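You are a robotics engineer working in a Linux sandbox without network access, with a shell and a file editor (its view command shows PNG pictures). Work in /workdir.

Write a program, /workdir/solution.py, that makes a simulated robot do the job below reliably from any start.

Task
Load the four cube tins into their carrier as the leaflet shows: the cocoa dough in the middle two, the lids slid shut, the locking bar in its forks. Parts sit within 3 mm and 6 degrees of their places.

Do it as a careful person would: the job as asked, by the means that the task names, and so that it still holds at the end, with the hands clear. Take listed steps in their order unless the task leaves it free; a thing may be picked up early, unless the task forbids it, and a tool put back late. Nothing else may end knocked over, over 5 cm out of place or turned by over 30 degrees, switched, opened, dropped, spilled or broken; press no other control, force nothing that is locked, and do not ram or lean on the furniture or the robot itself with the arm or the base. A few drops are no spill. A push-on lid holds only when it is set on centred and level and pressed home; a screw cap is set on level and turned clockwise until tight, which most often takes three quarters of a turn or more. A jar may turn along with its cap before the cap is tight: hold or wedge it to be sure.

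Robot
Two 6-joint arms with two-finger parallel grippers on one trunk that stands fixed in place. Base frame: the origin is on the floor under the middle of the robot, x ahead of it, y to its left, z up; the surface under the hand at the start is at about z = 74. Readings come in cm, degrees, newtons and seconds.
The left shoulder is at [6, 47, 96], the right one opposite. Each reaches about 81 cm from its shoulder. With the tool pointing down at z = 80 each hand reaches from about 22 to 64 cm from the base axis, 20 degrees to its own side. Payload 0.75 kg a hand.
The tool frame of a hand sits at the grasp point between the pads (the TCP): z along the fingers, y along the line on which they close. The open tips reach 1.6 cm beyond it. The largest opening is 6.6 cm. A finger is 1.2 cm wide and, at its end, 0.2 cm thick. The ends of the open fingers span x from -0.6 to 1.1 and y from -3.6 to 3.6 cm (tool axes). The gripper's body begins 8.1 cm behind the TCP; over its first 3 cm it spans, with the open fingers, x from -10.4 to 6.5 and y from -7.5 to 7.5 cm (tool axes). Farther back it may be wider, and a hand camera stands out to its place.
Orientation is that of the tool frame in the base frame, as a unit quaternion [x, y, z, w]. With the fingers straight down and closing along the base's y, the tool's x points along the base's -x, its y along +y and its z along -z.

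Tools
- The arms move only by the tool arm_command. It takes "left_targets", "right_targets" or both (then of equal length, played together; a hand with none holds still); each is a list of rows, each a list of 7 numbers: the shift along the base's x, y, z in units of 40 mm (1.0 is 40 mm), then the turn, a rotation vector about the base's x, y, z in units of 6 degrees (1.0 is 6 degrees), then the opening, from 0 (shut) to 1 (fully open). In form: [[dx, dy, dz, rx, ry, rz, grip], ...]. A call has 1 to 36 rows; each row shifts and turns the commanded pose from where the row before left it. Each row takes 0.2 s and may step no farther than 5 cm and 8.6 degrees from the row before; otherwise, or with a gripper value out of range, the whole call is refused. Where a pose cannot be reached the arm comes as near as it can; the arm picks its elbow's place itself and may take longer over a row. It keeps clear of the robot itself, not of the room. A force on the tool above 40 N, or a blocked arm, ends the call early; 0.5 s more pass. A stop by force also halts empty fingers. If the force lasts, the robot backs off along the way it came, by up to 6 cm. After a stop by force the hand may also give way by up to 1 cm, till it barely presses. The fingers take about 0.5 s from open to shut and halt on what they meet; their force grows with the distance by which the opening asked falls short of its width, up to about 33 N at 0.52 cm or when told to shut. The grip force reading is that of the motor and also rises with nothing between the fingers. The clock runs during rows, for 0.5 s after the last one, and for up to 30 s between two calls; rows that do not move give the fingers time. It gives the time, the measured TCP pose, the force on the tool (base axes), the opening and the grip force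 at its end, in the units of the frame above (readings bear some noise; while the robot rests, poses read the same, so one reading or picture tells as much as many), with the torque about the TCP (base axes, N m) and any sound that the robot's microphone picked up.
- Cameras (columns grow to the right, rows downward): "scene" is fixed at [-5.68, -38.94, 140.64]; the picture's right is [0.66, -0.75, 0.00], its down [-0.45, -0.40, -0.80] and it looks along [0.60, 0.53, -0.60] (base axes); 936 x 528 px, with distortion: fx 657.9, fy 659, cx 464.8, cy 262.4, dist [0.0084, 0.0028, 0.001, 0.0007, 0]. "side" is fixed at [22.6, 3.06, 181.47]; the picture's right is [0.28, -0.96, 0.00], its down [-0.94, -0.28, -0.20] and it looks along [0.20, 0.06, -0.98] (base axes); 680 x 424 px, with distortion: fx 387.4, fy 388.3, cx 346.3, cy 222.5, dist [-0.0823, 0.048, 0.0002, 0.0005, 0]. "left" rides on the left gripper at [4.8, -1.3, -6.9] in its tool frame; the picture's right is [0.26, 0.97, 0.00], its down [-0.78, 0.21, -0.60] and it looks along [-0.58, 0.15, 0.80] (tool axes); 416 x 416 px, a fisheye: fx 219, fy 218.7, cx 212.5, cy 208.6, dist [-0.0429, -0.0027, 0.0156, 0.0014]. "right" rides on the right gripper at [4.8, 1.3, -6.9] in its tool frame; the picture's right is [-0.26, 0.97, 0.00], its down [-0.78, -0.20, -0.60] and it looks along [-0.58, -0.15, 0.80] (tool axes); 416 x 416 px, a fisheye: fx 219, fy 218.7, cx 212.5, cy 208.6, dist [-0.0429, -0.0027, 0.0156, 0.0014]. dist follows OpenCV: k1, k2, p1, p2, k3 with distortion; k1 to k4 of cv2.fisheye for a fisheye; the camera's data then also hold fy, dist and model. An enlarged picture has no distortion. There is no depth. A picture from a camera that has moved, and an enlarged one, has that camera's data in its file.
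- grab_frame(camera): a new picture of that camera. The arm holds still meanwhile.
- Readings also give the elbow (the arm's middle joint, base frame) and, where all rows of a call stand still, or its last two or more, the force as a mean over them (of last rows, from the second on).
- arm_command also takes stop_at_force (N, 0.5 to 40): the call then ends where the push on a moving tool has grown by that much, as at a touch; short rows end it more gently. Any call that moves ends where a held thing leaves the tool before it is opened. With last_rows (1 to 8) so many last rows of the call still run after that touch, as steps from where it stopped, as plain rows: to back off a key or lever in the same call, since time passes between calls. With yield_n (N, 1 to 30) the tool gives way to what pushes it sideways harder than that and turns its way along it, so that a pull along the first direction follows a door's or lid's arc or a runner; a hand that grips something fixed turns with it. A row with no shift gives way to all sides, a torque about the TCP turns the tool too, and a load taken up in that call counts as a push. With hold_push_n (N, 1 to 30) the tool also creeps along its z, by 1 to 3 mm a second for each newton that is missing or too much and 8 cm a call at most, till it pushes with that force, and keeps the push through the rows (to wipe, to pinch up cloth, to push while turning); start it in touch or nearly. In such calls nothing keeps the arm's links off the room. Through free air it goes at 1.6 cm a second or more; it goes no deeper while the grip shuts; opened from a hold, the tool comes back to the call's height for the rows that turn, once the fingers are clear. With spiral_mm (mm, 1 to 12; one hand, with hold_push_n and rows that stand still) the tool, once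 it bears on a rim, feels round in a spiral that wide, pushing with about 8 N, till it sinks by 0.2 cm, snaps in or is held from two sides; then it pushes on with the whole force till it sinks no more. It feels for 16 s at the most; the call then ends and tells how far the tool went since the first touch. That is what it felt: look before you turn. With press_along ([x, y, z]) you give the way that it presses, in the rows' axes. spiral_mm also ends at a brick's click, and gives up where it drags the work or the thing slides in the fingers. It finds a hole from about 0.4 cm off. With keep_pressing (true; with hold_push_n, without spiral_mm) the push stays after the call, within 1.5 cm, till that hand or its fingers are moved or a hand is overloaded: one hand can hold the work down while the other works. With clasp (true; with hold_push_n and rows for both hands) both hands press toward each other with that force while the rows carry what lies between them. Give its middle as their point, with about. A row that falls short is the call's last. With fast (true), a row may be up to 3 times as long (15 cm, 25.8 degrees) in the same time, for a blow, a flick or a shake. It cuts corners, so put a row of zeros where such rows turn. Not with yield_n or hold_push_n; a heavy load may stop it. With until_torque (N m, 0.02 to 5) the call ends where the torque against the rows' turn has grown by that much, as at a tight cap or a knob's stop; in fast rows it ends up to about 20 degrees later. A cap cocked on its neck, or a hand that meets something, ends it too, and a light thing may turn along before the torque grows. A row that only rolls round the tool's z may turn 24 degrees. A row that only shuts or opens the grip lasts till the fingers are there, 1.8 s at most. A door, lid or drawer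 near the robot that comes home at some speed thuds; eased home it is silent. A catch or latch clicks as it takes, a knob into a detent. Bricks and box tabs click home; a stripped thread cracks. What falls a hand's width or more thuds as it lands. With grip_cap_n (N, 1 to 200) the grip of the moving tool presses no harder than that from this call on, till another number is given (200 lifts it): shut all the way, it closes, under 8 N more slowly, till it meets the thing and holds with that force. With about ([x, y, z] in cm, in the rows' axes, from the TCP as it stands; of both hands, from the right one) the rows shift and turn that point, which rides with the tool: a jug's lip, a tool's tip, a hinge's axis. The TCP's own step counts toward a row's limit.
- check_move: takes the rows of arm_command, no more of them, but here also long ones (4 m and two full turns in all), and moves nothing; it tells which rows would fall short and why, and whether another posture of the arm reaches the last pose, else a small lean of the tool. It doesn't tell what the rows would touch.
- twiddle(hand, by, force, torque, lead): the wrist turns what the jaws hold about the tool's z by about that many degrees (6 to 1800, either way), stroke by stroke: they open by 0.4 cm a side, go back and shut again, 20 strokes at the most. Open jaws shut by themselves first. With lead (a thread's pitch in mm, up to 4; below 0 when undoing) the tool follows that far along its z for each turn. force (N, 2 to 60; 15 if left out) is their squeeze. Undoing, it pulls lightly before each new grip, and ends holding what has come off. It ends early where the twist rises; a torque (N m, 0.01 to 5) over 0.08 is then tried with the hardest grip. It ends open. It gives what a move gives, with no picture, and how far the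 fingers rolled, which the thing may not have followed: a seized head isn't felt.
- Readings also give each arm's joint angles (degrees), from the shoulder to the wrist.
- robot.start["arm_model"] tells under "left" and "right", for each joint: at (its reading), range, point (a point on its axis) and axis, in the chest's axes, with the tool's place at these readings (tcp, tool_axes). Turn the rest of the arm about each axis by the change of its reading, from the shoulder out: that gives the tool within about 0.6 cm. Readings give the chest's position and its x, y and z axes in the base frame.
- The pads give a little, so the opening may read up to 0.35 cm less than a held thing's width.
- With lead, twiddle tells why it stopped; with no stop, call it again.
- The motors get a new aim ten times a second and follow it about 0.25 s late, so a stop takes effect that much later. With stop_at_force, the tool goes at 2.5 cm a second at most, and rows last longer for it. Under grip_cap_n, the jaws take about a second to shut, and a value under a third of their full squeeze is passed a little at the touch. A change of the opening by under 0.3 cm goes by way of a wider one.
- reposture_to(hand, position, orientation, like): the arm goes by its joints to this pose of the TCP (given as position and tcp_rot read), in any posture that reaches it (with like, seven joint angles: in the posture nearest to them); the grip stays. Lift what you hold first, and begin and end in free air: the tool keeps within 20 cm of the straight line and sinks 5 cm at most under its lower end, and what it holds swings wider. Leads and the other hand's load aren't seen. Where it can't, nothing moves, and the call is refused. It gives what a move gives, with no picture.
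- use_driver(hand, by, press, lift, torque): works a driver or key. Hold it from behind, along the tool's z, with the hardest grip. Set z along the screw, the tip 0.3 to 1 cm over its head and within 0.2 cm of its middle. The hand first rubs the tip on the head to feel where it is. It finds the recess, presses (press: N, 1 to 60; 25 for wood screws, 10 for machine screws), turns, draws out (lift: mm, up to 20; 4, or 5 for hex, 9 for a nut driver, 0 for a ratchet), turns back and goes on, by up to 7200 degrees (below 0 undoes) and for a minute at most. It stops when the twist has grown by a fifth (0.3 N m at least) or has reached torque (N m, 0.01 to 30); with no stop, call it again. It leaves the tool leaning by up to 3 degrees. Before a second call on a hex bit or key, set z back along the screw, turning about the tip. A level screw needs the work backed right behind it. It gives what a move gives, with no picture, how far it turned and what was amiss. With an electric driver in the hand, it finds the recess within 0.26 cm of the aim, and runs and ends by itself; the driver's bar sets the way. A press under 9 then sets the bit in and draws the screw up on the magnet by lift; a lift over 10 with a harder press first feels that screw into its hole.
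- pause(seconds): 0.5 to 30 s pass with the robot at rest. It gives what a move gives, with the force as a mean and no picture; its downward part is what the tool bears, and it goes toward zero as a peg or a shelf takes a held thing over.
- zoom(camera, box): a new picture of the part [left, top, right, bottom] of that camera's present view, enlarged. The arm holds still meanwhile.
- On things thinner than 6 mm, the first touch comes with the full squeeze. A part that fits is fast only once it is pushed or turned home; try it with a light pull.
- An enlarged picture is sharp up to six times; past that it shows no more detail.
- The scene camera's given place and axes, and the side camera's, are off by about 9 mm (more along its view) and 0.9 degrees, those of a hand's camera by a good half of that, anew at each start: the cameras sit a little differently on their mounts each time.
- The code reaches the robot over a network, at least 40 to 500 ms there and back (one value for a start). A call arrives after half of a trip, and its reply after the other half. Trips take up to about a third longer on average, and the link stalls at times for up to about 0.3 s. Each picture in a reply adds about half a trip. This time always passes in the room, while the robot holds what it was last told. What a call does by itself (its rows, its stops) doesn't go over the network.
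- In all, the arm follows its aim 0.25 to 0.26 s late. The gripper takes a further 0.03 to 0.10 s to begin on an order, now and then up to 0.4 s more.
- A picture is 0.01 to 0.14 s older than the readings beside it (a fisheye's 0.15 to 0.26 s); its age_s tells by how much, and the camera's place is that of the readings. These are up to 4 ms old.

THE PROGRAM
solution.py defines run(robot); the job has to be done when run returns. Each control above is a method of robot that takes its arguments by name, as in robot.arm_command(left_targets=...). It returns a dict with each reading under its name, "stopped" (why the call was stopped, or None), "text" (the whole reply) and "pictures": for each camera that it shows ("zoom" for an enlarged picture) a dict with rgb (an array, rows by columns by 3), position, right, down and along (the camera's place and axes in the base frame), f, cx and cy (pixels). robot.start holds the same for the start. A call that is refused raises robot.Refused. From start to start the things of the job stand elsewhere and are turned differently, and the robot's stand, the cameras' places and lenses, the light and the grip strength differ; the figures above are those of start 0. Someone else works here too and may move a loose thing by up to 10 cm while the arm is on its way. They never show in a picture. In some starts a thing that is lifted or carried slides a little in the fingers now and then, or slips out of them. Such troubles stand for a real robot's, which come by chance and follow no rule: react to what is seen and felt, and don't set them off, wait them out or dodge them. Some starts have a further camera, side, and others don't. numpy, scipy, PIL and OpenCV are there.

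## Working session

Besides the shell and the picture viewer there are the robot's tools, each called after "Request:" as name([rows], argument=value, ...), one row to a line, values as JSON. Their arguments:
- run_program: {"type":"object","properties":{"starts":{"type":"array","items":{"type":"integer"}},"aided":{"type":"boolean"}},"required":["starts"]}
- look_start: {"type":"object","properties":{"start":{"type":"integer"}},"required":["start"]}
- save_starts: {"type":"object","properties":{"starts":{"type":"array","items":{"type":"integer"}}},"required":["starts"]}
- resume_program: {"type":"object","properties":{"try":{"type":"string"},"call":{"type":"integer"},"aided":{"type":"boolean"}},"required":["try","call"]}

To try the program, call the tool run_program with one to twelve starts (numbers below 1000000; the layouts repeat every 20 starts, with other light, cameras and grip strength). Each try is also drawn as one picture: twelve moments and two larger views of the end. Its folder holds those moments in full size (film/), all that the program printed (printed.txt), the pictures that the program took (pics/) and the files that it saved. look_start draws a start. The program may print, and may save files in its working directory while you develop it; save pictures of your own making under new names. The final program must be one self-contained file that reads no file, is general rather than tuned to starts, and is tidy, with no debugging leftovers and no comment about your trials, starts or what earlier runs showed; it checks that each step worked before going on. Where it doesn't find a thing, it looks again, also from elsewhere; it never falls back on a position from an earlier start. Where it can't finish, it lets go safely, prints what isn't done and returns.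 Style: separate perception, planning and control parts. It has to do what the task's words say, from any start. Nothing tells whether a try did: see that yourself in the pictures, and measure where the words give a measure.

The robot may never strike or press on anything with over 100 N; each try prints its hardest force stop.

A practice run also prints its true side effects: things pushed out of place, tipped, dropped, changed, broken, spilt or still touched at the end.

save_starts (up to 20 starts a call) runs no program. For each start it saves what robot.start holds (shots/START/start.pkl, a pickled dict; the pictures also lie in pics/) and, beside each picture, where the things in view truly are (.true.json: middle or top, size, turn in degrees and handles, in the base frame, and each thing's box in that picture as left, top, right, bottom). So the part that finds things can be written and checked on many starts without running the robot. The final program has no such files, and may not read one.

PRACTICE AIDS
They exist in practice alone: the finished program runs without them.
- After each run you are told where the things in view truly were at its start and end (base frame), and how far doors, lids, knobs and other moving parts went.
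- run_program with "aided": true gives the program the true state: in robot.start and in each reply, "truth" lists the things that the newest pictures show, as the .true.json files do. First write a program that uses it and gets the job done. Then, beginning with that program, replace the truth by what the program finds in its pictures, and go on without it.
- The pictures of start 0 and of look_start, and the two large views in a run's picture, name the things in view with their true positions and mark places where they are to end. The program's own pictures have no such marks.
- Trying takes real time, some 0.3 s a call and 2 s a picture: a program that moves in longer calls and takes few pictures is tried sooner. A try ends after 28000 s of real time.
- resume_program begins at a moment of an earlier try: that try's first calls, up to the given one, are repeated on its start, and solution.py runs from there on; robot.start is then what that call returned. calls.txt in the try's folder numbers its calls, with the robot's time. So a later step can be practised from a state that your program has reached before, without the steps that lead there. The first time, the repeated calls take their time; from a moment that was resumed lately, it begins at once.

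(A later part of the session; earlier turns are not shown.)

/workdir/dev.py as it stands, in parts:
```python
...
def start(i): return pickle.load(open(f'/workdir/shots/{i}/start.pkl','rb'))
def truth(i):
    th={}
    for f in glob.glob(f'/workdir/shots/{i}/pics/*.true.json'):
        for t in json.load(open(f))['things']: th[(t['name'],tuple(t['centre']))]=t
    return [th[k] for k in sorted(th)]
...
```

```bash
cd /workdir && cat src/b1_shape.py src/b2_parts.py src/d1_arm.py
```

```text
# ============================================================================
# Perception: shapes made of convex solids, and their fit to a picture's edges
# ============================================================================

def box(xs, ys, zs):
    return np.array(list(itertools.product(xs, ys, zs)), float)


def square_ring(profile, centre=(0, 0)):
    """Four mitred walls; profile lists (half width, height) round the wall's section."""
    wall = np.array([[half, side * half, z] for half, z in profile for side in (-1, 1)])
    return [wall @ rot_z(90 * k).T + [*centre, 0] for k in range(4)]


def mirrored(*solids):
    return [np.asarray(solid, float) * [1, side, 1] for solid in solids for side in (1, -1)]


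class Shape:
    """A union of convex solids, with its edges cut into short pieces."""

    def __init__(self, solids, piece=0.8, keep=None):
        hulls = [ConvexHull(solid) for solid in solids]
        planes = [np.unique(hull.equations.round(6), axis=0) for hull in hulls]
        self.planes = np.vstack(planes)
        self.starts = np.cumsum([0] + [len(p) for p in planes[:-1]])
        self.corners = np.vstack(solids)
        pieces = [p for hull in hulls for p in self._pieces(hull, piece)]
        middles, halves, faces = (np.array(column) for column in zip(*pieces))
        around = np.radians(np.arange(5, 360, 10))[None, :, None]
        ring = np.cos(around) * faces[:, None, 0] + np.sin(around) * np.cross(unit(halves), faces[:, 0])[:, None]
        buried = (self.distance(middles[:, None] + 0.01 * ring) < 0).mean(1)
        smooth = (faces[:, 0] * faces[:, 1]).sum(1) > 0.93
        real = np.where(smooth, buried < 0.55, (np.abs(buried - 0.5) > 0.05) & (buried < 0.9))
        real &= np.isin(np.arange(len(real)), np.unique(middles.round(2), axis=0, return_index=True)[1])
        if keep is not None:
            real &= keep(middles)
        self.middles, self.halves, self.faces, self.smooth = middles[real], halves[real], faces[real], smooth[real]

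    @staticmethod
    def _pieces(hull, piece):
        for i, neighbours in enumerate(hull.neighbors):
            for k, j in enumerate(neighbours):
                normals = hull.equations[[i, j], :3]
                a, b = hull.points[np.delete(hull.simplices[i], k)]
                length = np.linalg.norm(b - a)
                if j < i or normals[0] @ normals[1] > 0.9999 or length < 0.35:
                    continue
                count = max(1, round(length / piece))
                for share in (np.arange(count) + 0.5) / count:
                    yield a + share * (b - a), (b - a) / count / 2, normals

    def distance(self, points):
        """Rough signed distance of points from the shape."""
        heights = points @ self.planes[:, :3].T + self.planes[:, 3]
        return np.maximum.reduceat(heights, self.starts, axis=-1).min(-1)

    def hides(self, points, eye, margin=-0.004):
        """Which points the shape hides from the eye."""
        near = points @ self.planes[:, :3].T + self.planes[:, 3] - margin
        far = self.planes[:, :3] @ eye + self.planes[:, 3] - margin
        crossing = near / np.where(np.abs(near - far) < 1e-9, 1e-9, near - far)
        enter = np.where(near > 0, np.where(far > 0, 2.0, crossing), 0.0)
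        leave = np.where((near <= 0) & (far > 0), crossing, 1.0)
        return (np.maximum.reduceat(enter, self.starts, axis=1) < np.minimum.reduceat(leave, self.starts, axis=1)).any(1)

    def visible(self, eye):
        """Which edge pieces show from the eye, and which are outlines."""
        facing = np.einsum("nkd,nd->nk", self.faces, eye - self.middles) > 0
        outline = facing[:, 0] != facing[:, 1]
        return np.where(self.smooth, outline, facing.any(1)) & ~self.hides(self.middles, eye), outline


class Edges:
    """The picture's edges near the edge pieces of a shape, as posed in the camera's frame."""

    PEAKS = 4

    def __init__(self, view, shape, in_camera, reach, screens=()):
        self.view = view
        shown, outline = shape.visible(inverse(in_camera)[:3, 3])
        points = apply(in_camera, shape.middles)
        for screen, frame in screens:
            back = inverse(frame)
            shown &= ~screen.hides(apply(back, points), back[:3, 3], margin=0.02)
        centres = view.project(points)
        halves = view.project(apply(in_camera, shape.middles + shape.halves)) - centres
        shown &= view.shows(centres) & (points[:, 2] > 1) & (np.linalg.norm(halves, axis=1) > 0.8)
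        self.index = np.flatnonzero(shown)
        self.points, self.outline = shape.middles[shown], outline[shown]
        self.centres, halves = centres[shown], halves[shown]
        self.normals = unit(halves[:, ::-1] * [1, -1])
        self.weights = np.minimum(np.linalg.norm(halves, axis=1) / 4, 1) * np.where(self.outline, 1.0, 0.6)
        self.offsets = np.zeros((len(self.points), self.PEAKS))
        self.strengths = np.zeros_like(self.offsets)
        if len(self.points):
            self._find_peaks(halves, int(np.ceil(reach)) + 2)

    def _find_peaks(self, halves, reach):
        across = np.arange(-reach, reach + 1.0)
        along = np.linspace(-0.8, 0.8, 7)
        spots = (self.centres[:, None, None] + across[None, :, None, None] * self.normals[:, None, None]
                 + along[None, None, :, None] * halves[:, None, None])
        strips = self.view.sample(self.view.tones, spots.reshape(len(spots), -1, 2)).reshape(*spots.shape[:3], 3)
        slopes = (strips[:, 2:] - strips[:, :-2]) / 2
        response = np.linalg.norm(slopes.mean(2), axis=-1)
        low, middle, high = response[:, :-2], response[:, 1:-1], response[:, 2:]
        peaks = np.where((middle >= low) & (middle > high), middle, 0)
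        places = across[2:-2] + np.clip(0.5 * (low - high) / np.minimum(low - 2 * middle + high, -1e-9), -0.5, 0.5)
        nearby = ndimage.maximum_filter1d(middle, 7, axis=1)
        peaks = peaks ** 2 / (peaks ** 2 + EDGE_CONTRAST ** 2) * peaks / (nearby + 1e-9)
        best = np.argsort(-peaks * np.exp(-(places / reach) ** 2), axis=1)[:, :self.PEAKS]
        self.offsets = np.take_along_axis(places, best, 1)
        self.strengths = np.take_along_axis(peaks, best, 1)

    def slide(self, in_camera, points=None):
        """How far (pixels) each piece has moved across itself at another pose."""
        pixels = self.view.project(apply(in_camera, self.points if points is None else points))
        return ((pixels - self.centres) * self.normals).sum(1)

    def match(self, slide, blur):
        """For each piece: its miss (pixels), the trust in it, and its support."""
        misses = self.offsets - slide[:, None]
        likely = self.strengths * np.exp(-0.5 * (misses / blur) ** 2)
        total = likely.sum(1)
        return (likely * misses).sum(1) / (total + 1e-9), self.weights * total / (total + 0.15), likely.max(1)

    def support(self, in_camera, blur):
        return (self.match(self.slide(in_camera), blur)[2] * self.weights).sum() / (self.weights.sum() + 2)


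EDGE_CONTRAST = 0.035


def nudge(values):
    return pose(values[:3], rotvec(values[3:]))


def fit(view, shape, place, spread, reach, start=None, screens=(), finest=1.0):
    """Adjust the values that place() turns into the shape's pose in the camera's frame, till it lies on the edges.

    spread is the expected size of each value, reach the first search width (pixels).
    Gives the values and the share of the edges that the picture bears out.
    """
    spread = np.asarray(spread, float)
    values = np.zeros(len(spread)) if start is None else np.array(start, float)
    blur = max(reach / 2, finest)
    while True:
        edges = Edges(view, shape, place(values), 2.5 * blur, screens)
        if len(edges.points) < 6:
            return values, 0.0
        slopes = np.stack([edges.slide(place(values + step)) / 0.01 for step in 0.01 * np.eye(len(values))], 1)
        change = np.zeros(len(values))
        for _ in range(6):
            miss, trust, _ = edges.match(slopes @ change, blur)
            weighted = slopes.T * trust / blur ** 2
            change += np.linalg.solve(weighted @ slopes + np.diag(2 / spread ** 2),
                                      weighted @ miss - 2 * (values + change) / spread ** 2)
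        values = values + change
        if blur <= finest:
            return values, edges.support(place(values), 1.2 * finest)
        blur = max(blur * 0.6, finest)


# ----------------------------------------------------------------------------
# The parts. Each frame has its origin under the part's middle, z up, and x the
# way that the lids slide.
# ----------------------------------------------------------------------------

TABLE_Z = 74.0
TRAY_FLOOR = 0.4
CARRIER_FLOOR = 0.3
POCKET_TOP = 1.8
POCKETS = [pose([0.5, 7.6 * k, CARRIER_FLOOR]) for k in (-1.5, -0.5, 0.5, 1.5)]
FORK_TOP = 6.4
BAR_SEAT = pose([-3.13, 0, 4.3])
BAR_HALF = 16.8
BAR_HEIGHT = 1.7
TIN_HEIGHT = 5.4
TIN_FLOOR = 0.12
RIM_HALF = 2.95
ROLL_RADIUS = 1.8
ROLL_HEIGHT = 3.9
LID_HALF = 3.17
LID_SKIRT = 0.62
LID_TOP = 0.82
TAB_HALF = 1.4
TAB_TOP = 2.72
LID_SHUT = pose([0, 0, TIN_HEIGHT - LID_SKIRT])


def carrier_solids():
    floor, seat, slot = CARRIER_FLOOR, BAR_SEAT[2, 3], BAR_SEAT[0, 3]
    solids = [box([-4.3, 4.3], [-17.2, 17.2], [0, floor])]
    for pocket in POCKETS:
        solids += square_ring([(3.03, floor), (2.98, POCKET_TOP), (2.84, 1.55), (2.82, floor)], pocket[:2, 3])
    prongs = [[[slot + side * x, y, z] for y in (15.62, 17.2)
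               for x, z in ((1.17, seat), (1.17, FORK_TOP), (0.62, FORK_TOP), (0.36, 6.0), (0.36, seat))]
              for side in (1, -1)]
    return solids + mirrored(box([-4.3, -1.96], [15.62, 17.2], [floor, seat]),
                             box([-4.3, -1.96], [16.92, 17.2], [seat, FORK_TOP]), *prongs)


def tin_solids():
    wall = [[x, side * y, z] for x, y in ((2.6, 2.6), (2.7, 2.6)) for side in (1, -1) for z in (TIN_FLOOR, TIN_HEIGHT)]
    rim = [[x, side * y, z] for x, y in ((2.6, 2.6), (2.75, 2.75), (RIM_HALF, 2.55)) for side in (1, -1)
           for z in (TIN_HEIGHT - 0.3, TIN_HEIGHT)]
    sides = [np.array(solid) @ rot_z(90 * k).T for k in range(4) for solid in (wall, rim)]
    floor = np.vstack([box([-2.7, 2.7], [-2.6, 2.6], [0.03, TIN_FLOOR]), box([-2.6, 2.6], [-2.7, 2.7], [0.03, TIN_FLOOR])])
    return sides + [floor]


def lid_solids():
    back = -LID_HALF
    plate = [[x, y, z] for y in (-3.3, 3.3) for x, z in
             ((back, LID_TOP), (LID_HALF, LID_TOP), (LID_HALF - 0.4, LID_SKIRT), (back, LID_SKIRT))]
    tab = [[x, side * y, z] for x in (back, back + 0.26) for side in (1, -1) for y, z in
           ((TAB_HALF, LID_TOP), (TAB_HALF, TAB_TOP - 0.42), (TAB_HALF - 0.42, TAB_TOP))]
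    stop = box([back, back + 0.24], [-2.72, 2.72], [0, LID_SKIRT])
    return [np.array(plate), np.array(tab), stop] + mirrored(box([back, LID_HALF - 0.62], [3.06, 3.3], [0, LID_SKIRT]))


def roll_solids():
    around = np.radians(np.arange(0, 360, 18))
    return [np.array([[r * np.cos(a), r * np.sin(a), z] for a in around
                      for r, z in ((1.62, 0.05), (ROLL_RADIUS, 0.7), (ROLL_RADIUS, 3.1), (1.62, ROLL_HEIGHT))])]


def finger_solid(side, depth):
    """A finger's wedge in the tool frame, shut, from its tip back to depth behind the grasp point."""
    tip = np.array([[-0.04, 0, 1.6], [0.92, 0, 1.6], [0.92, 0.22, 1.6], [-0.04, 0.22, 1.6]])
    root = np.array([[-1.33, 0.35, -2], [1.97, 0.39, -2], [1.65, 1.77, -2], [-1.4, 0.9, -2]])
    return np.vstack([tip, tip + (root - tip) * (depth + 1.6) / 3.6]) * [1, side, 1]


CARRIER = Shape(carrier_solids(), 1.3)
TIN = Shape(tin_solids())
LID = Shape(lid_solids())
ROLL = Shape(roll_solids(), 0.6)
BAR = Shape([box([-0.3, 0.3], [-BAR_HALF, BAR_HALF], [0, BAR_HEIGHT])], 0.9)
FINGERTIPS = {side: Shape([finger_solid(side, 2.0)], 0.4, lambda middles: middles[:, 2] > -1.2) for side in (1, -1)}
FINGERS = {side: Shape([finger_solid(side, 5.5)], 5.0) for side in (1, -1)}


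# ============================================================================
# Control: one arm, steered through its joints' friction
# ============================================================================

class Setback(Exception):
    """A step did not work out; it may be tried again."""


class Arm:
    """Moves a hand to true poses.

    reading is the pose that the motors report, tool the true one as far as the cameras have shown it.
    A joint rests anywhere within a band round its aim, so each aim is led by half of that band.
    """

    FULL_WIDTH = 6.6
    BAND = np.array([0.2, 1.6, 1.1, 0.0, 0.0, 0.0])

    def __init__(self, robot, side):
        start = robot.start
        self.robot, self.side = robot, side
        self.kinematics = Kinematics(start["arm_model"][side], pose(start["chest position"], np.array(start["chest axes"]).T))
        self.error = np.zeros(6)
        self._read(start)
        self.command = self.reading.copy()
        self.opening = self.FULL_WIDTH
        self.band = self.BAND.copy()
        self.lead = np.zeros(6)
        self.sag = np.zeros(6)

    def _read(self, reply):
        key = self.side + "_"
        self.reply = reply
        self.reading = pose(reply[key + "position"], Rotation.from_quat(reply[key + "tcp_rot"]).as_matrix())
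        self.joints = self.kinematics.solve(self.reading, np.array(reply[key + "joint angles"])[self.kinematics.live])
        self.width = reply[key + "width"]
        self.force = np.array(reply[key + "force"])

    @property
    def tool(self):
        return offset(self.reading, self.error)

    def _play(self, aims, **options):
        """Send the aims as rows; tells why they were cut short, if they were."""
        rows, last = [], self.command
        for aim in aims:
            distance, angle = apart(aim, last)
            count = int(max(distance / 4.5, angle / 8)) + 1
            rows += [[*(difference(aim, last) / count / [4, 4, 4, 6, 6, 6]), self.opening / self.FULL_WIDTH]] * count
            last = aim
        for first in range(0, len(rows), 36):
            self._read(self.robot.arm_command(**{self.side + "_targets": np.array(rows[first:first + 36]).tolist()}, **options))
            if self.reply["stopped"]:
                self.command = offset(self.reading, -self.sag)
                self.lead[:] = 0
                return self.reply["stopped"]
        self.command = last
        return None

    def move(self, *goals, pace=2.5, free=True, **options):
        """Go in straight lines through the goals, pace cm a row. Only moves in free air teach the friction."""
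        aims, last, joints, lead = [], self.reading, self.joints, self.lead
        for goal in goals:
            goal = offset(goal, -self.error)
            distance, angle = apart(goal, last)
            count = int(max(distance / pace, angle / min(7.0, 4 * pace))) + 1
            for step in range(1, count + 1):
                wanted = self.kinematics.solve(blend(last, goal, step / count), joints)
                lead = np.clip(lead + (wanted - joints) / 0.04, -1, 1)
                joints = wanted
                aims.append(offset(self.kinematics.forward(joints + lead * self.band / 2), -self.sag))
            last = goal
        before = self.joints
        stopped = self._play(aims, **options)
        if not stopped:
            if free:
                self._learn(before, joints, lead)
            self.lead = lead
        return stopped

    def _learn(self, before, wanted, lead):
        """A joint that turned back shows how wide its band is; the rest of the miss is sag."""
        short = (wanted - self.joints) * np.sign(lead)
        stuck = (np.abs(self.joints - before) < 0.06) & (np.abs(wanted - before) > 0.1)
        if np.abs(wanted - before).max() < 6:
            turned_back = lead * self.lead < -0.8
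            self.band = np.clip(self.band + 0.7 * turned_back * short + 0.1 * stuck, 0.4 * self.BAND, 1.8 * self.BAND)
        self.sag = difference(self.kinematics.forward(self.joints + lead * self.band / 2), self.command)

    def settle(self, goal, within=0.08, tries=4, pace=1.0):
        for _ in range(tries):
            stopped = self.move(goal, pace=pace)
            distance, angle = apart(self.tool, goal)
            if stopped or (distance < within and angle < 0.4 + 3 * within):
                return stopped
        return None

    def grip(self, opening, **options):
        self.opening = float(np.clip(opening, 0, self.FULL_WIDTH))
        self._play([self.command], **options)
```

```bash
cd /workdir && cat dev.py mont.py shapefit.py t8.py src/c_arm0.py exp5.py
```

```text
import json, pickle, glob, os, numpy as np
from PIL import Image
from mont import mont
def loadpic(f):
    f=f.replace('.png','').replace('.json','')
    d=json.load(open(f+'.json')); d['rgb']=np.array(Image.open(f+'.png').convert('RGB')); return d
def start(i): return pickle.load(open(f'/workdir/shots/{i}/start.pkl','rb'))
def truth(i):
    th={}
    for f in glob.glob(f'/workdir/shots/{i}/pics/*.true.json'):
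        for t in json.load(open(f))['things']: th[(t['name'],tuple(t['centre']))]=t
    return [th[k] for k in sorted(th)]
import cv2
def draw(view,items,scale=2,img=None):
    im=cv2.resize(view.rgb,None,fx=scale,fy=scale,interpolation=cv2.INTER_CUBIC) if img is None else img
    for it in items:
        shape,T=it[:2]; col=it[2] if len(it)>2 else (0,255,0)
        sh,ol=shape.visible(np.linalg.inv(T)[:3,3])
        ap=lambda P: P@T[:3,:3].T+T[:3,3]
        a=view.project(ap(shape.middles-.5*shape.halves))[sh]; b=view.project(ap(shape.middles+.5*shape.halves))[sh]
        for p,q in zip(a,b):
            if np.abs(p).max()<5000 and np.abs(q).max()<5000:
                cv2.line(im,tuple((((p+.5)*scale-.5)*16).astype(int)),tuple((((q+.5)*scale-.5)*16).astype(int)),col,1,cv2.LINE_AA,4)
    return im
np.set_printoptions(precision=3,suppress=True,linewidth=200)
def plot(series,out,w=1500,h=260):
    rows=[]
    cols=[(0,0,0),(220,0,0),(0,150,0),(0,0,255),(200,120,0),(160,0,160),(0,160,160)]
    for title,S in series:
        im=np.full((h,w,3),255,np.uint8); lo=min(np.min(s) for s in S); hi=max(np.max(s) for s in S)+1e-6
        Y=lambda v:(h-8-(np.asarray(v)-lo)/(hi-lo)*(h-16)).astype(int)
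        st=0.5 if hi-lo<8 else 5
        for g in np.arange(np.ceil(lo/st)*st,hi,st): cv2.line(im,(0,int(Y(g))),(w,int(Y(g))),(220,220,220)); cv2.putText(im,f'{g:.1f}',(0,int(Y(g))),0,.35,(0,0,0))
        for s,c in zip(S,cols):
            P=np.c_[np.linspace(30,w-5,len(s)).astype(int),Y(s)]; cv2.polylines(im,[P.astype(np.int32)],False,c,1,cv2.LINE_AA)
            for p in P: cv2.circle(im,tuple(map(int,p)),1,c,-1)
        cv2.putText(im,title,(40,14),0,.5,(0,0,0)); im[-1]=0; rows.append(im)
    Image.fromarray(np.vstack(rows)).save(out)
import sys
from PIL import Image
import numpy as np
def mont(files,out,cols=3,h=None):
    ims=[Image.open(f).convert('RGB') if isinstance(f,str) else Image.fromarray(f) for f in files]
    if h: ims=[i.resize((int(i.width*h/i.height),h),Image.LANCZOS) for i in ims]
    rows=[ims[i:i+cols] for i in range(0,len(ims),cols)]
    W=max(sum(i.width for i in r) for r in rows); H=sum(max(i.height for i in r) for r in rows)
    o=Image.new('RGB',(W,H)); y=0
    for r in rows:
        x=0
        for i in r: o.paste(i,(x,y)); x+=i.width
        y+=max(i.height for i in r)
    o.save(out)
if __name__=='__main__':
    mont(sys.argv[4:],sys.argv[1],int(sys.argv[2]),int(sys.argv[3]))
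from dev import *
exec(open('src/a_geom.py').read()); exec(open('src/b1_shape.py').read())
from scipy.spatial import cKDTree
def shapefit(make,p,views,poses,blurs=(4,3,2,1.5,1.2,1,1),sp=0.15):
    names=list(p); x=np.array([p[k] for k in names],float); x0=x.copy(); n=len(x)
    for blur in blurs:
        S=make(**dict(zip(names,x))); D=[]
        for i in range(n):
            S2=make(**dict(zip(names,x+0.002*np.eye(n)[i]))); d,j=cKDTree(S2.middles).query(S.middles)
            D.append(np.where(d[:,None]<0.02,S2.middles[j]-S.middles,0))
        N=n+6*len(views); H=np.zeros((N,N)); g=np.zeros(N)
        H[:n,:n]+=np.eye(n)/sp**2; g[:n]-=(x-x0)/sp**2; H+=1e-2*np.eye(N); sup=[]
        for k,(v,T) in enumerate(zip(views,poses)):
            E=Edges(v,S,T,2.5*blur); J=np.zeros((len(E.points),N))
            for i in range(n): J[:,i]=E.slide(T,E.points+D[i][E.index])/0.002
            for i in range(6): J[:,n+6*k+i]=E.slide(T@nudge(.01*np.eye(6)[i]))/.01
            m,t,_=E.match(np.zeros(len(J)),blur); H+=(J.T*t/blur**2)@J; g+=(J.T*t/blur**2)@m; sup.append(E.support(T,1.2))
        d=np.linalg.solve(H,g); x+=d[:n]
        poses=[T@nudge(d[n+6*k:n+6*k+6]) for k,T in enumerate(poses)]
    print({k:round(float(a),3) for k,a in zip(names,x)},np.array(sup).round(2))
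    return make(**dict(zip(names,x))),poses
def multi(v,S,T0,spread,reach,n=20,finest=1.0):
    rng=np.random.default_rng(0); best=None
    for k in range(n):
        r=fit(v,S,T0,spread,reach,start=rng.normal(size=len(spread))*spread*(k>0)*.7,finest=finest)
        if best is None or r[1]>best[1]: best=r
    return best
def carrier(cx=.55,pitch=7.6,h=3.04,H=1.8,t=.2,px=-1.95,py=15.7,hi=2.7,ht=2.95,Hc=1.4,ew=16.95,sl=.4,sc=.65,sz=4.6,cz=6.0,L=17.2,W=4.35,PH=6.4):
    s=[box([-W,W],[-L,L],[0,t])]
    for k in (-1.5,-.5,.5,1.5): s+=square_ring([(h,t),(h,H),(hi,Hc),(hi,t)],(cx,k*pitch))
    m=(px-W)/2
    prong=lambda xo,sg:[[x,y,z] for x,z in((xo,sz),(xo,PH),(m+sg*sc,PH),(m+sg*sl,cz),(m+sg*sl,sz)) for y in (py,L)]
    s+=mirrored(box([-W,px],[py,L],[t,sz]),box([-W,px],[ew,L],[sz,PH]),prong(-W,-1),prong(px,1))
    return Shape(s,1.2)
def tin(b=2.55,w=2.75,r=2.95,H=5.4,rh=.3,th=.1,fl=.15):
    s=square_ring([(b,0),(w,H),(w-th,H),(b-th,0)])+[box([-b+th,b-th],[-b+th,b-th],[0,fl])]
    strip=np.array([[x,y*sg,z] for x,y in((w-.02,w),(r-.1,w),(r,w-.25)) for sg in(1,-1) for z in(H-rh,H)])
    return Shape(s+[strip@rot_z(90*k).T for k in range(4)],.8)
def lid(W=3.3,L=3.15,H=.85,pt=.2,nose=.6,tw=1.4,tt=.24,TH=2.7,ch=.4,tb=0.0,sw=2.72):
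    pl=[[x,y,z] for x,z in((-L,H),(L,H),(L,H-.04),(L-.35,H-pt),(-L,H-pt)) for y in(-W,W)]
    tab=[[x,y*sg,z] for x in(-L+tb,-L+tb+tt) for y,z in((tw,H),(tw,TH-ch),(tw-ch,TH)) for sg in(1,-1)]
    return Shape([np.array(pl),np.array(tab),box([-L,-L+.24],[-sw,sw],[0,H-pt])]+mirrored(box([-L,L-nose],[W-.24,W],[0,H-pt])),.8)
from shapefit import *
def finger(side,xa=-.35,xb=.85,t=.2,y0=0,x1=2.0,y1=0,x2=2.0,y2=1.6,x3=-1.5,y3=0,x4=-1.4,y4=.9,zt=1.6):
    P=np.array([[xa,y0,zt],[xb,y0,zt],[xa,y0+t,zt],[xb,y0+t,zt],[x1,y1,-2],[x2,y2,-2],[x3,y3,-2],[x4,y4,-2]])*[1,side,1]
    return Shape([P],.4,keep=lambda m:m[:,2]>-1.2)
p=dict(xa=-.35,xb=.85,t=.2,y0=0,x1=2.0,y1=0,x2=2.0,y2=1.6,x3=-1.5,y3=0)
groups=[]
for n in (0,1,4):
    g=[]
    for o in (100,80,60,42,20):
        d=pickle.load(open(f'runs/006_start{n}/g{o:03d}z.pkl','rb')); v=View(d); g.append((v,d['wL']))
    groups.append([inverse(v.frame)@d['L'],g,np.zeros(6)])
for n in range(20):
    s=start(n)
    for h in('left','right'):
        v=View(s['pictures'][h]); T=pose(s[h+'_position'],Rotation.from_quat(s[h+'_tcp_rot']).as_matrix())
        groups.append([inverse(v.frame)@T,[(v,s[h+'_width'])],np.zeros(6)])
for h in (0,1):
    M=np.array([inverse(g[0]) for g in groups[3+h::2]]); print(M.mean(0).round(4).tolist(),M.std(0).max())
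names=list(p); x=np.array([p[k] for k in names],float); n=len(x); x0=x.copy()
sp=np.array([.35,.35,.35,.4,.4,.4])
for blur in (12,12,10,10,8,8,6,6,5,5,4,4,3,3,2,2,1.5,1.5,1,1,1):
    N=n+6*len(groups); H=np.zeros((N,N)); g=np.zeros(N); H[:n,:n]+=np.eye(n)/.5**2; g[:n]-=(x-x0)/.5**2; sup=[]
    for k,G in enumerate(groups):
        sl=slice(n+6*k,n+6*k+6); H[sl,sl]+=np.diag(2/sp**2); g[sl]-=2*G[2]/sp**2
    for side in(1,-1):
        S=finger(side,**dict(zip(names,x))); S.smooth[:]=True; D=[]
        for i in range(n):
            S2=finger(side,**dict(zip(names,x+0.002*np.eye(n)[i]))); d,j=cKDTree(S2.middles).query(S.middles)
            D.append(np.where(d[:,None]<0.02,S2.middles[j]-S.middles,0))
        for k,(M,vs,e) in enumerate(groups):
            for v,w in vs:
                pl=lambda e: nudge(e)@M@pose([0,side*w/2,0]); T=pl(e)
                E=Edges(v,S,T,2.5*blur); J=np.zeros((len(E.points),N))
                if blur>2:
                    old=v.tones; v.tones=np.log(cv2.GaussianBlur(np.clip(v.rgb.max(2,keepdims=True),45,70).repeat(3,2).astype(np.float32),(0,0),.7)); E=Edges(v,S,T,2.5*blur); v.tones=old
                for i in range(n): J[:,i]=E.slide(T,E.points+D[i][E.index])/0.002
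                for i in range(6): J[:,n+6*k+i]=E.slide(pl(e+.01*np.eye(6)[i]))/.01
                m,t,_=E.match(np.zeros(len(J)),blur); H+=(J.T*t/blur**2)@J; g+=(J.T*t/blur**2)@m; sup.append(E.support(T,1.2))
    d=np.linalg.solve(H,g); x+=d[:n]
    for k,G in enumerate(groups): G[2]=G[2]+d[n+6*k:n+6*k+6]
print({k:round(float(a),3) for k,a in zip(names,x)},np.array(sup).round(2))
E=np.array([g[2] for g in groups]); print(E[:13],E[3::2].mean(0),E[4::2].mean(0),E.std(0))
ims=[]
for M,vs,e in groups[:2]:
    for v,w in (vs[0],vs[3]): ims.append(draw(v,[(finger(s,**dict(zip(names,x))),nudge(e)@M@pose([0,s*w/2,0])) for s in(1,-1)],2)[200:700])
mont(ims,'pics/m.png',2)

PLAY = np.array([0.25, 1.6, 1.1, 0.3, 0.3, 0.3])
class Arm:
    def __init__(self, robot, side):
        self.robot, self.side = robot, side
        s = robot.start
        self.kin = Kinematics(s["arm_model"][side], pose(s["chest position"], np.array(s["chest axes"]).T))
        self.read(s)
        self.command = pose(self.tool[:3, 3], tool_rotation(0, 0))
        self.grip = 1.0
        self.slack = np.zeros(6)
    def read(self, r):
        k = self.side + "_"
        self.reply = r
        self.tool = pose(r[k + "position"], Rotation.from_quat(r[k + "tcp_rot"]).as_matrix())
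        self.joints = self.kin.solve(self.tool, np.array(r[k + "joint angles"])[self.kin.live])
        self.width, self.force = r[k + "width"], np.array(r[k + "force"])
    def send(self, goals, grip=None, step=3.0, **kw):
        if grip is not None: self.grip = grip
        rows = []
        for goal in goals:
            a = self.command
            d, w = apart(a, goal)
            n = int(max(1, np.ceil(d / step), np.ceil(w / 7)))
            rows += [[*((goal[:3, 3] - a[:3, 3]) / n / 4), *(turn_of(goal[:3, :3] @ a[:3, :3].T) / n / 6), self.grip]] * n
            self.command = goal
        before = self.joints
        self.read(self.robot.arm_command(**{self.side + "_targets": rows}, **kw))
        lag = self.joints - self.kin.solve(self.command, self.joints)
        moved = self.joints - before
        self.slack = np.where(np.abs(moved) > 0.15, lag + np.sign(moved) * PLAY / 2, np.clip(self.slack, lag - PLAY / 2, lag + PLAY / 2))
        if self.reply['stopped']: print('STOP', self.reply['stopped'])
    def go(self, goal, tries=1, tol=0.1, **kw):
        for k in range(tries):
            q = self.kin.solve(goal, self.joints)
            self.send([self.kin.forward(q - self.slack + np.clip((q - self.joints) / 0.1, -1, 1) * PLAY / 2)], **kw)
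            pass
            if apart(self.tool, goal)[0] < tol: break

import pickle
def run(robot):
    np.set_printoptions(precision=2,suppress=True,linewidth=200,floatmode='fixed',sign=' ')
    L=Arm(robot,'left'); K=L.kinematics; log=[]
    L.command=pose(L.reading[:3,3]+[0,0,.3],tool_rotation(0,0))
    T0=pose([58,16,88],tool_rotation(0,35))
    L._play([T0]); q0=K.solve(T0,L.joints)
    def rec(tag,dq):
        log.append((tag,dq,L.joints-q0,np.array(L.reply['left_joint angles'])[K.live]-q0,difference(L.reading,T0),L.force))
    def dith():
        L._play([K.forward(q0+a*(-1)**i*np.array([.6,1,-1,.5,.5,.5])) for i,a in enumerate(np.linspace(2.,0,12))]); rec('d',np.zeros(6))
    for j,st in((0,.08),(1,.15),(2,.15),(3,.15),(4,.15)):
        dith()
        for k in list(range(0,12))+list(range(12,-12,-1))+[-12,-12,-12]:
            dq=np.eye(6)[j]*k*st; L._play([K.forward(q0+dq)]); rec(j,dq)
    pickle.dump(log,open('log.pkl','wb'))
```

View /workdir/start0/pics/000_scene.png

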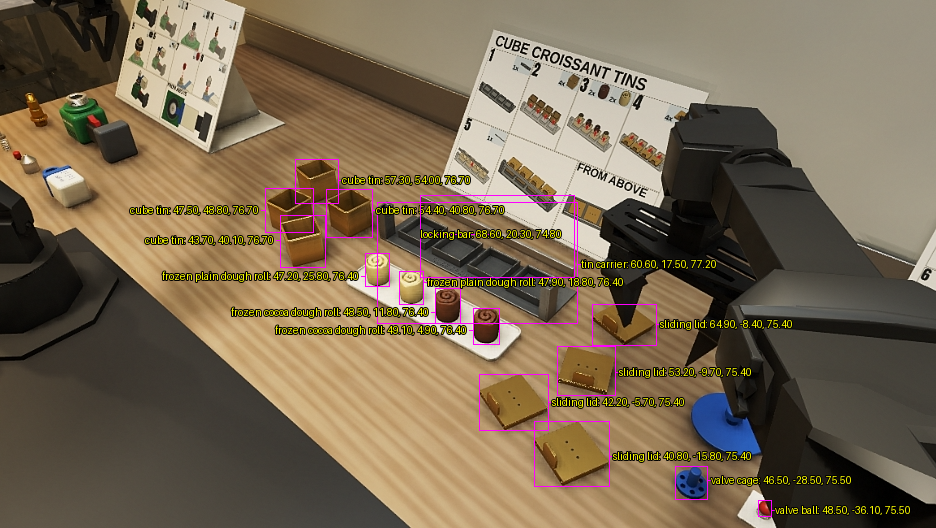

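```bash
cd /workdir && ls pics runs/002_start0 runs/002_start0/pics runs/005_start0 runs/006_start0 shots/0 shots/0/pics; python3 -c "
from dev import *
for t in truth(0): print(t)
s=start(0); print(s.keys()); print(s['arm_model'])
"
```

```text
pics:
all_scene.png
m.png
m2.png

runs/002_start0:
calls.txt
car.png
car2.png
car3.png
car4.png
film
film.png
leaf.png
leaf1.png
leaf2.png
leaf3.png
leaf4.png
leaf5.png
leaf6.png
leaf7.png
lids.png
pics
printed.txt
solution.py
tins.png

runs/002_start0/pics:
000_left.json
000_left.png
000_right.json
000_right.png
000_scene.json
000_scene.png
000_side.json
000_side.png
001_zoom.json
001_zoom.png
002_zoom.json
002_zoom.png
003_zoom.json
003_zoom.png
004_zoom.json
004_zoom.png
005_zoom.json
005_zoom.png
006_zoom.json
006_zoom.png
007_zoom.json
007_zoom.png
008_zoom.json
008_zoom.png
009_zoom.json
009_zoom.png
010_zoom.json
010_zoom.png
011_zoom.json
011_zoom.png
012_zoom.json
012_zoom.png
013_zoom.json
013_zoom.png
014_zoom.json
014_zoom.png

runs/005_start0:
calls.txt
film
film.png
pics
printed.txt
r0.pkl
r0.png
r1.pkl
r1.png
r2.pkl
r2.png
r3.pkl
r3.png
r4.pkl
r4.png
r5.pkl
r5.png
s0.pkl
s0.png
s1.pkl
s1.png
s2.pkl
s2.png
s3.pkl
s3.png
solution.py
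u0.pkl
u0.png
u1.pkl
u1.png
u2.pkl
u2.png
u3.pkl
u3.png
u4.pkl
u4.png
u5.pkl
u5.png
u6.pkl
u6.png
u7.pkl
u7.png
u8.pkl
u8.png

runs/006_start0:
c00.pkl
c00.png
c01.pkl
c01.png
c02.pkl
c02.png
c03.pkl
c03.png
c04.pkl
c04.png
c05.pkl
c05.png
c06.pkl
c06.png
c07.pkl
c07.png
c08.pkl
c08.png
c09.pkl
c09.png
c10.pkl
c10.png
c11.pkl
c11.png
c12.pkl
c12.png
c13.pkl
c13.png
c14.pkl
c14.png
c15.pkl
c15.png
calls.txt
f0.pkl
f0.png
f1.pkl
f1.png
f2.pkl
f2.png
film
film.png
g000.pkl
g000.png
g000z.pkl
g000z.png
g010.pkl
g010.png
g010z.pkl
g010z.png
g020.pkl
g020.png
g020z.pkl
g020z.png
g042.pkl
g042.png
g042z.pkl
g042z.png
g060.pkl
g060.png
g060z.pkl
g060z.png
g080.pkl
g080.png
g080z.pkl
g080z.png
g100.pkl
g100.png
g100z.pkl
g100z.png
pics
printed.txt
solution.py
t0.pkl
t0.png
t0a.pkl
t0a.png
t0b.pkl
t0b.png
t1.pkl
t1.png
t1a.pkl
t1a.png
t1b.pkl
t1b.png
t2.pkl
t2.png
t2a.pkl
t2a.png
t2b.pkl
t2b.png
t3.pkl
t3.png
t3a.pkl
t3a.png
t3b.pkl
t3b.png

shots/0:
pics
start.pkl

shots/0/pics:
000_left.json
000_left.png
000_left.true.json
000_right.json
000_right.png
000_right.true.json
000_scene.json
000_scene.png
000_scene.true.json
000_side.json
000_side.png
000_side.true.json
{'name': 'cube tin', 'centre': [43.7, 40.1, 76.7], 'size': [5.9, 5.9, 5.4], 'yaw': -114.0, 'tilt': 0, 'foot_top_z': [74.0, 79.4], 'box': [28, 106, 73, 158]}
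{'name': 'cube tin', 'centre': [47.5, 48.8, 76.7], 'size': [5.9, 5.9, 5.4], 'yaw': -84.0, 'tilt': 0, 'foot_top_z': [74.0, 79.4], 'box': [62, 133, 103, 160]}
{'name': 'cube tin', 'centre': [54.4, 40.8, 76.7], 'size': [5.9, 5.9, 5.4], 'yaw': -92.0, 'tilt': 0, 'foot_top_z': [74.0, 79.4]}
{'name': 'cube tin', 'centre': [57.3, 54.0, 76.7], 'size': [5.9, 5.9, 5.4], 'yaw': -98.0, 'tilt': 0, 'foot_top_z': [74.0, 79.4]}
{'name': 'frozen cocoa dough roll', 'centre': [48.5, 11.8, 76.4], 'size': [3.7, 3.7, 4.0], 'yaw': -15.0, 'tilt': 0, 'foot_top_z': [74.4, 78.4], 'box': [-26, 131, -7, 153]}
{'name': 'frozen cocoa dough roll', 'centre': [49.1, 4.9, 76.4], 'size': [3.7, 3.7, 4.0], 'yaw': 55.0, 'tilt': 0, 'foot_top_z': [74.4, 78.4], 'box': [-26, 133, -20, 148]}
{'name': 'frozen plain dough roll', 'centre': [47.2, 25.8, 76.4], 'size': [3.7, 3.7, 4.0], 'yaw': -85.0, 'tilt': 0, 'foot_top_z': [74.4, 78.4], 'box': [1, 129, 24, 153]}
{'name': 'frozen plain dough roll', 'centre': [47.9, 18.8, 76.4], 'size': [3.7, 3.7, 4.0], 'yaw': 125.0, 'tilt': 0, 'foot_top_z': [74.4, 78.4], 'box': [-14, 130, 7, 153]}
{'name': 'locking bar', 'centre': [68.6, 20.3, 74.8], 'size': [33.6, 0.6, 1.7], 'yaw': -88.0, 'tilt': 0, 'foot_top_z': [74.0, 75.7]}
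{'name': 'sliding lid', 'centre': [40.8, -15.8, 75.4], 'size': [6.6, 6.3, 2.7], 'yaw': -113.0, 'tilt': 0, 'foot_top_z': [74.0, 76.7]}
{'name': 'sliding lid', 'centre': [42.2, -5.7, 75.4], 'size': [6.6, 6.3, 2.7], 'yaw': -110.0, 'tilt': 0, 'foot_top_z': [74.0, 76.7]}
{'name': 'sliding lid', 'centre': [53.2, -9.7, 75.4], 'size': [6.6, 6.3, 2.7], 'yaw': -67.0, 'tilt': 0, 'foot_top_z': [74.0, 76.7]}
{'name': 'sliding lid', 'centre': [64.9, -8.4, 75.4], 'size': [6.6, 6.3, 2.7], 'yaw': -103.0, 'tilt': 0, 'foot_top_z': [74.0, 76.7]}
{'name': 'tin carrier', 'centre': [60.6, 17.5, 77.2], 'size': [34.4, 8.7, 6.4], 'yaw': -86.0, 'tilt': 0, 'foot_top_z': [74.0, 80.4], 'box': [-29, 146, 32, 183]}
{'name': 'valve ball', 'centre': [48.5, -36.1, 75.5], 'size': [1.6, 1.6, 1.6], 'yaw': -90.0, 'tilt': 0, 'foot_top_z': [74.7, 76.3]}
{'name': 'valve cage', 'centre': [46.5, -28.5, 75.5], 'size': [3.5, 3.5, 3.0], 'yaw': -90.0, 'tilt': 0, 'foot_top_z': [74.0, 77.0]}
dict_keys(['stopped', 'text', 'time_s', 'left_position', 'left_tcp_rot', 'left_force', 'left_torque', 'left_width', 'left_finger_force', 'left_joint angles', 'left_elbow', 'right_position', 'right_tcp_rot', 'right_force', 'right_torque', 'right_width', 'right_finger_force', 'right_joint angles', 'right_elbow', 'chest position', 'chest axes', 'pictures', 'arm_model'])
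{'left': {'at': [-42.17, 1.79, 0.0, 90.67, -0.02, 89.12, -42.01], 'range': [[-175.0, 175.0], [-104.0, 70.0], [0.0, 0.0], [2.0, 178.0], [-175.0, 175.0], [-105.0, 126.0], [-175.0, 175.0]], 'point': [[6.0, 47.0, -4.8], [6.0, 47.0, 0.0], [6.0, 47.0, 0.0], [11.11, 51.63, 29.8], [25.92, 65.04, 28.94], [33.32, 71.75, 28.51], [33.1, 71.55, 18.04]], 'axis': [[0.0, 0.0, -1.0], [-0.6713, 0.7412, 0.0], [0.0, 0.0, 0.0], [-0.6713, 0.7412, 0.0], [-0.7405, -0.6707, 0.043], [-0.6713, 0.7412, 0.0004], [0.0208, 0.0183, 0.9996]], 'slides': [False, False, False, False, False, False, False], 'tcp': [32.91, 71.38, 8.54], 'tool_axes': [[-0.9998, -0.0033, 0.0201], [-0.0037, 0.9998, -0.0183], [-0.02, -0.0183, -0.9996]]}, 'right': {'at': [34.3, 14.68, 0.0, 84.39, 0.0, 81.9, 34.04], 'range': [[-175.0, 175.0], [-104.0, 70.0], [0.0, 0.0], [2.0, 178.0], [-175.0, 175.0], [-105.0, 126.0], [-175.0, 175.0]], 'point': [[6.0, -47.0, -4.81], [6.0, -47.0, 0.0], [6.0, -47.0, 0.0], [17.04, -39.47, 27.51], [33.36, -28.34, 24.36], [41.51, -22.78, 22.78], [41.37, -22.88, 12.31]], 'axis': [[0.0, 0.0, 1.0], [-0.5635, 0.8261, 0.0], [0.0, 0.0, 0.0], [-0.5635, 0.8261, 0.0], [0.8158, 0.5564, -0.1577], [-0.5635, 0.8261, -0.0001], [-0.014, -0.0096, -0.9999]], 'slides': [False, False, False, False, False, False, False], 'tcp': [41.24, -22.97, 2.81], 'tool_axes': [[-0.9999, -0.0036, 0.0133], [-0.0038, 0.9999, -0.0096], [-0.0132, -0.0096, -0.9999]]}}
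```

```bash
cd /workdir && python3 mont.py pics/m.png 4 416 runs/006_start0/c0{0,3,6,9}.png runs/006_start0/t{0,1,2,3}.png runs/005_start0/r{1,3,5}.png runs/005_start0/u4.png; cat exp3.py
```

```text
import pickle
from PIL import Image
def run(robot):
    R=Arm(robot,'right'); L=Arm(robot,'left')
    def sv(p,name):
        p['L']=L.tool;p['R']=R.tool;p['qL']=L.joints;p['wL']=L.width;p['wR']=R.width
        Image.fromarray(p['rgb']).save(name+'.png'); pickle.dump(p,open(name+'.pkl','wb')); return View(p)
    def z(cam,box,name): return sv(robot.zoom(camera=cam,box=[int(b) for b in box])['pictures']['zoom'],name)
    def grab(cam,name): return sv(robot.grab_frame(camera=cam)['pictures'][cam],name)
    S=View(robot.start['pictures']['scene'])
    def zs(P,name):
        u=S.project(apply(inverse(S.frame),P)); z('scene',[u[0]-75,u[1]-42,u[0]+75,u[1]+42],name)
    first=abs(L.tool[1,3]-71.38)<.1
    if first:
        for i,(Rm,g) in enumerate([(rot_z(35)@rot_y(35)@tool_rotation(0,0),.3),(rot_z(35)@rot_y(35)@tool_rotation(90,0),0),(rot_z(35)@rot_y(35)@tool_rotation(55,0),1)]):
            R.go(pose([34,-12,95],Rm),1,grip=g); zs(apply(R.tool,[0,0,-1]),f'f{i}')
        R.go(pose([35,-30,100],tool_rotation(0,0)))
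        tin=pose([43.7,40.1,74],rot_z(-24))
        L.go(pose([36,45,95],tool_rotation(-24,30)))
        for i,(P,h,t) in enumerate([([-3,0,9.0],0,60),([-2,0,9],0,30),([0,0,9],0,0),([3,0,10],30,0)]):
            L.go(tin@pose(P,tool_rotation(h,t)),2); v=grab('left',f't{i}')
            u=v.project(apply(inverse(v.frame)@tin,[0,0,4])); z('left',[u[0]-100,max(0,u[1]-100),u[0]+100,u[1]+100],f't{i}a')
            u=v.project(apply(inverse(v.frame)@tin,[-2.8,2.8,5.3])); z('left',[u[0]-30,u[1]-30,u[0]+30,u[1]+30],f't{i}b')
    L.go(pose([45,25,95],tool_rotation(0,20)))
    for g in (1,.8,.6,.42,.2,.1,0.0):
        L.send([L.command],grip=g); L.send([L.command]); grab('left',f'g{int(g*100):03d}'); z('left',[100,90,330,300],f'g{int(g*100):03d}z')
    L.grip=1
    k=0
    for P,h,t in [([55,28,90],0,0),([57,28,86],0,20),([56,28,86],0,40),([56,20,86],0,40),([57,20,86],0,20),([56,12,86],0,25),([56,12,86],0,45),([56,6,86],0,45),([55,6,86],0,30),([58,6,90],0,45),([55,17,92],-30,20),([55,17,88],30,20),([60,22,88],-60,20),([60,24,88],-90,20),([56,20,86],0,40),([57,28,86],0,20)]:
        L.go(pose(P,tool_rotation(h,t)),2); grab('left',f'c{k:02d}'); k+=1
```

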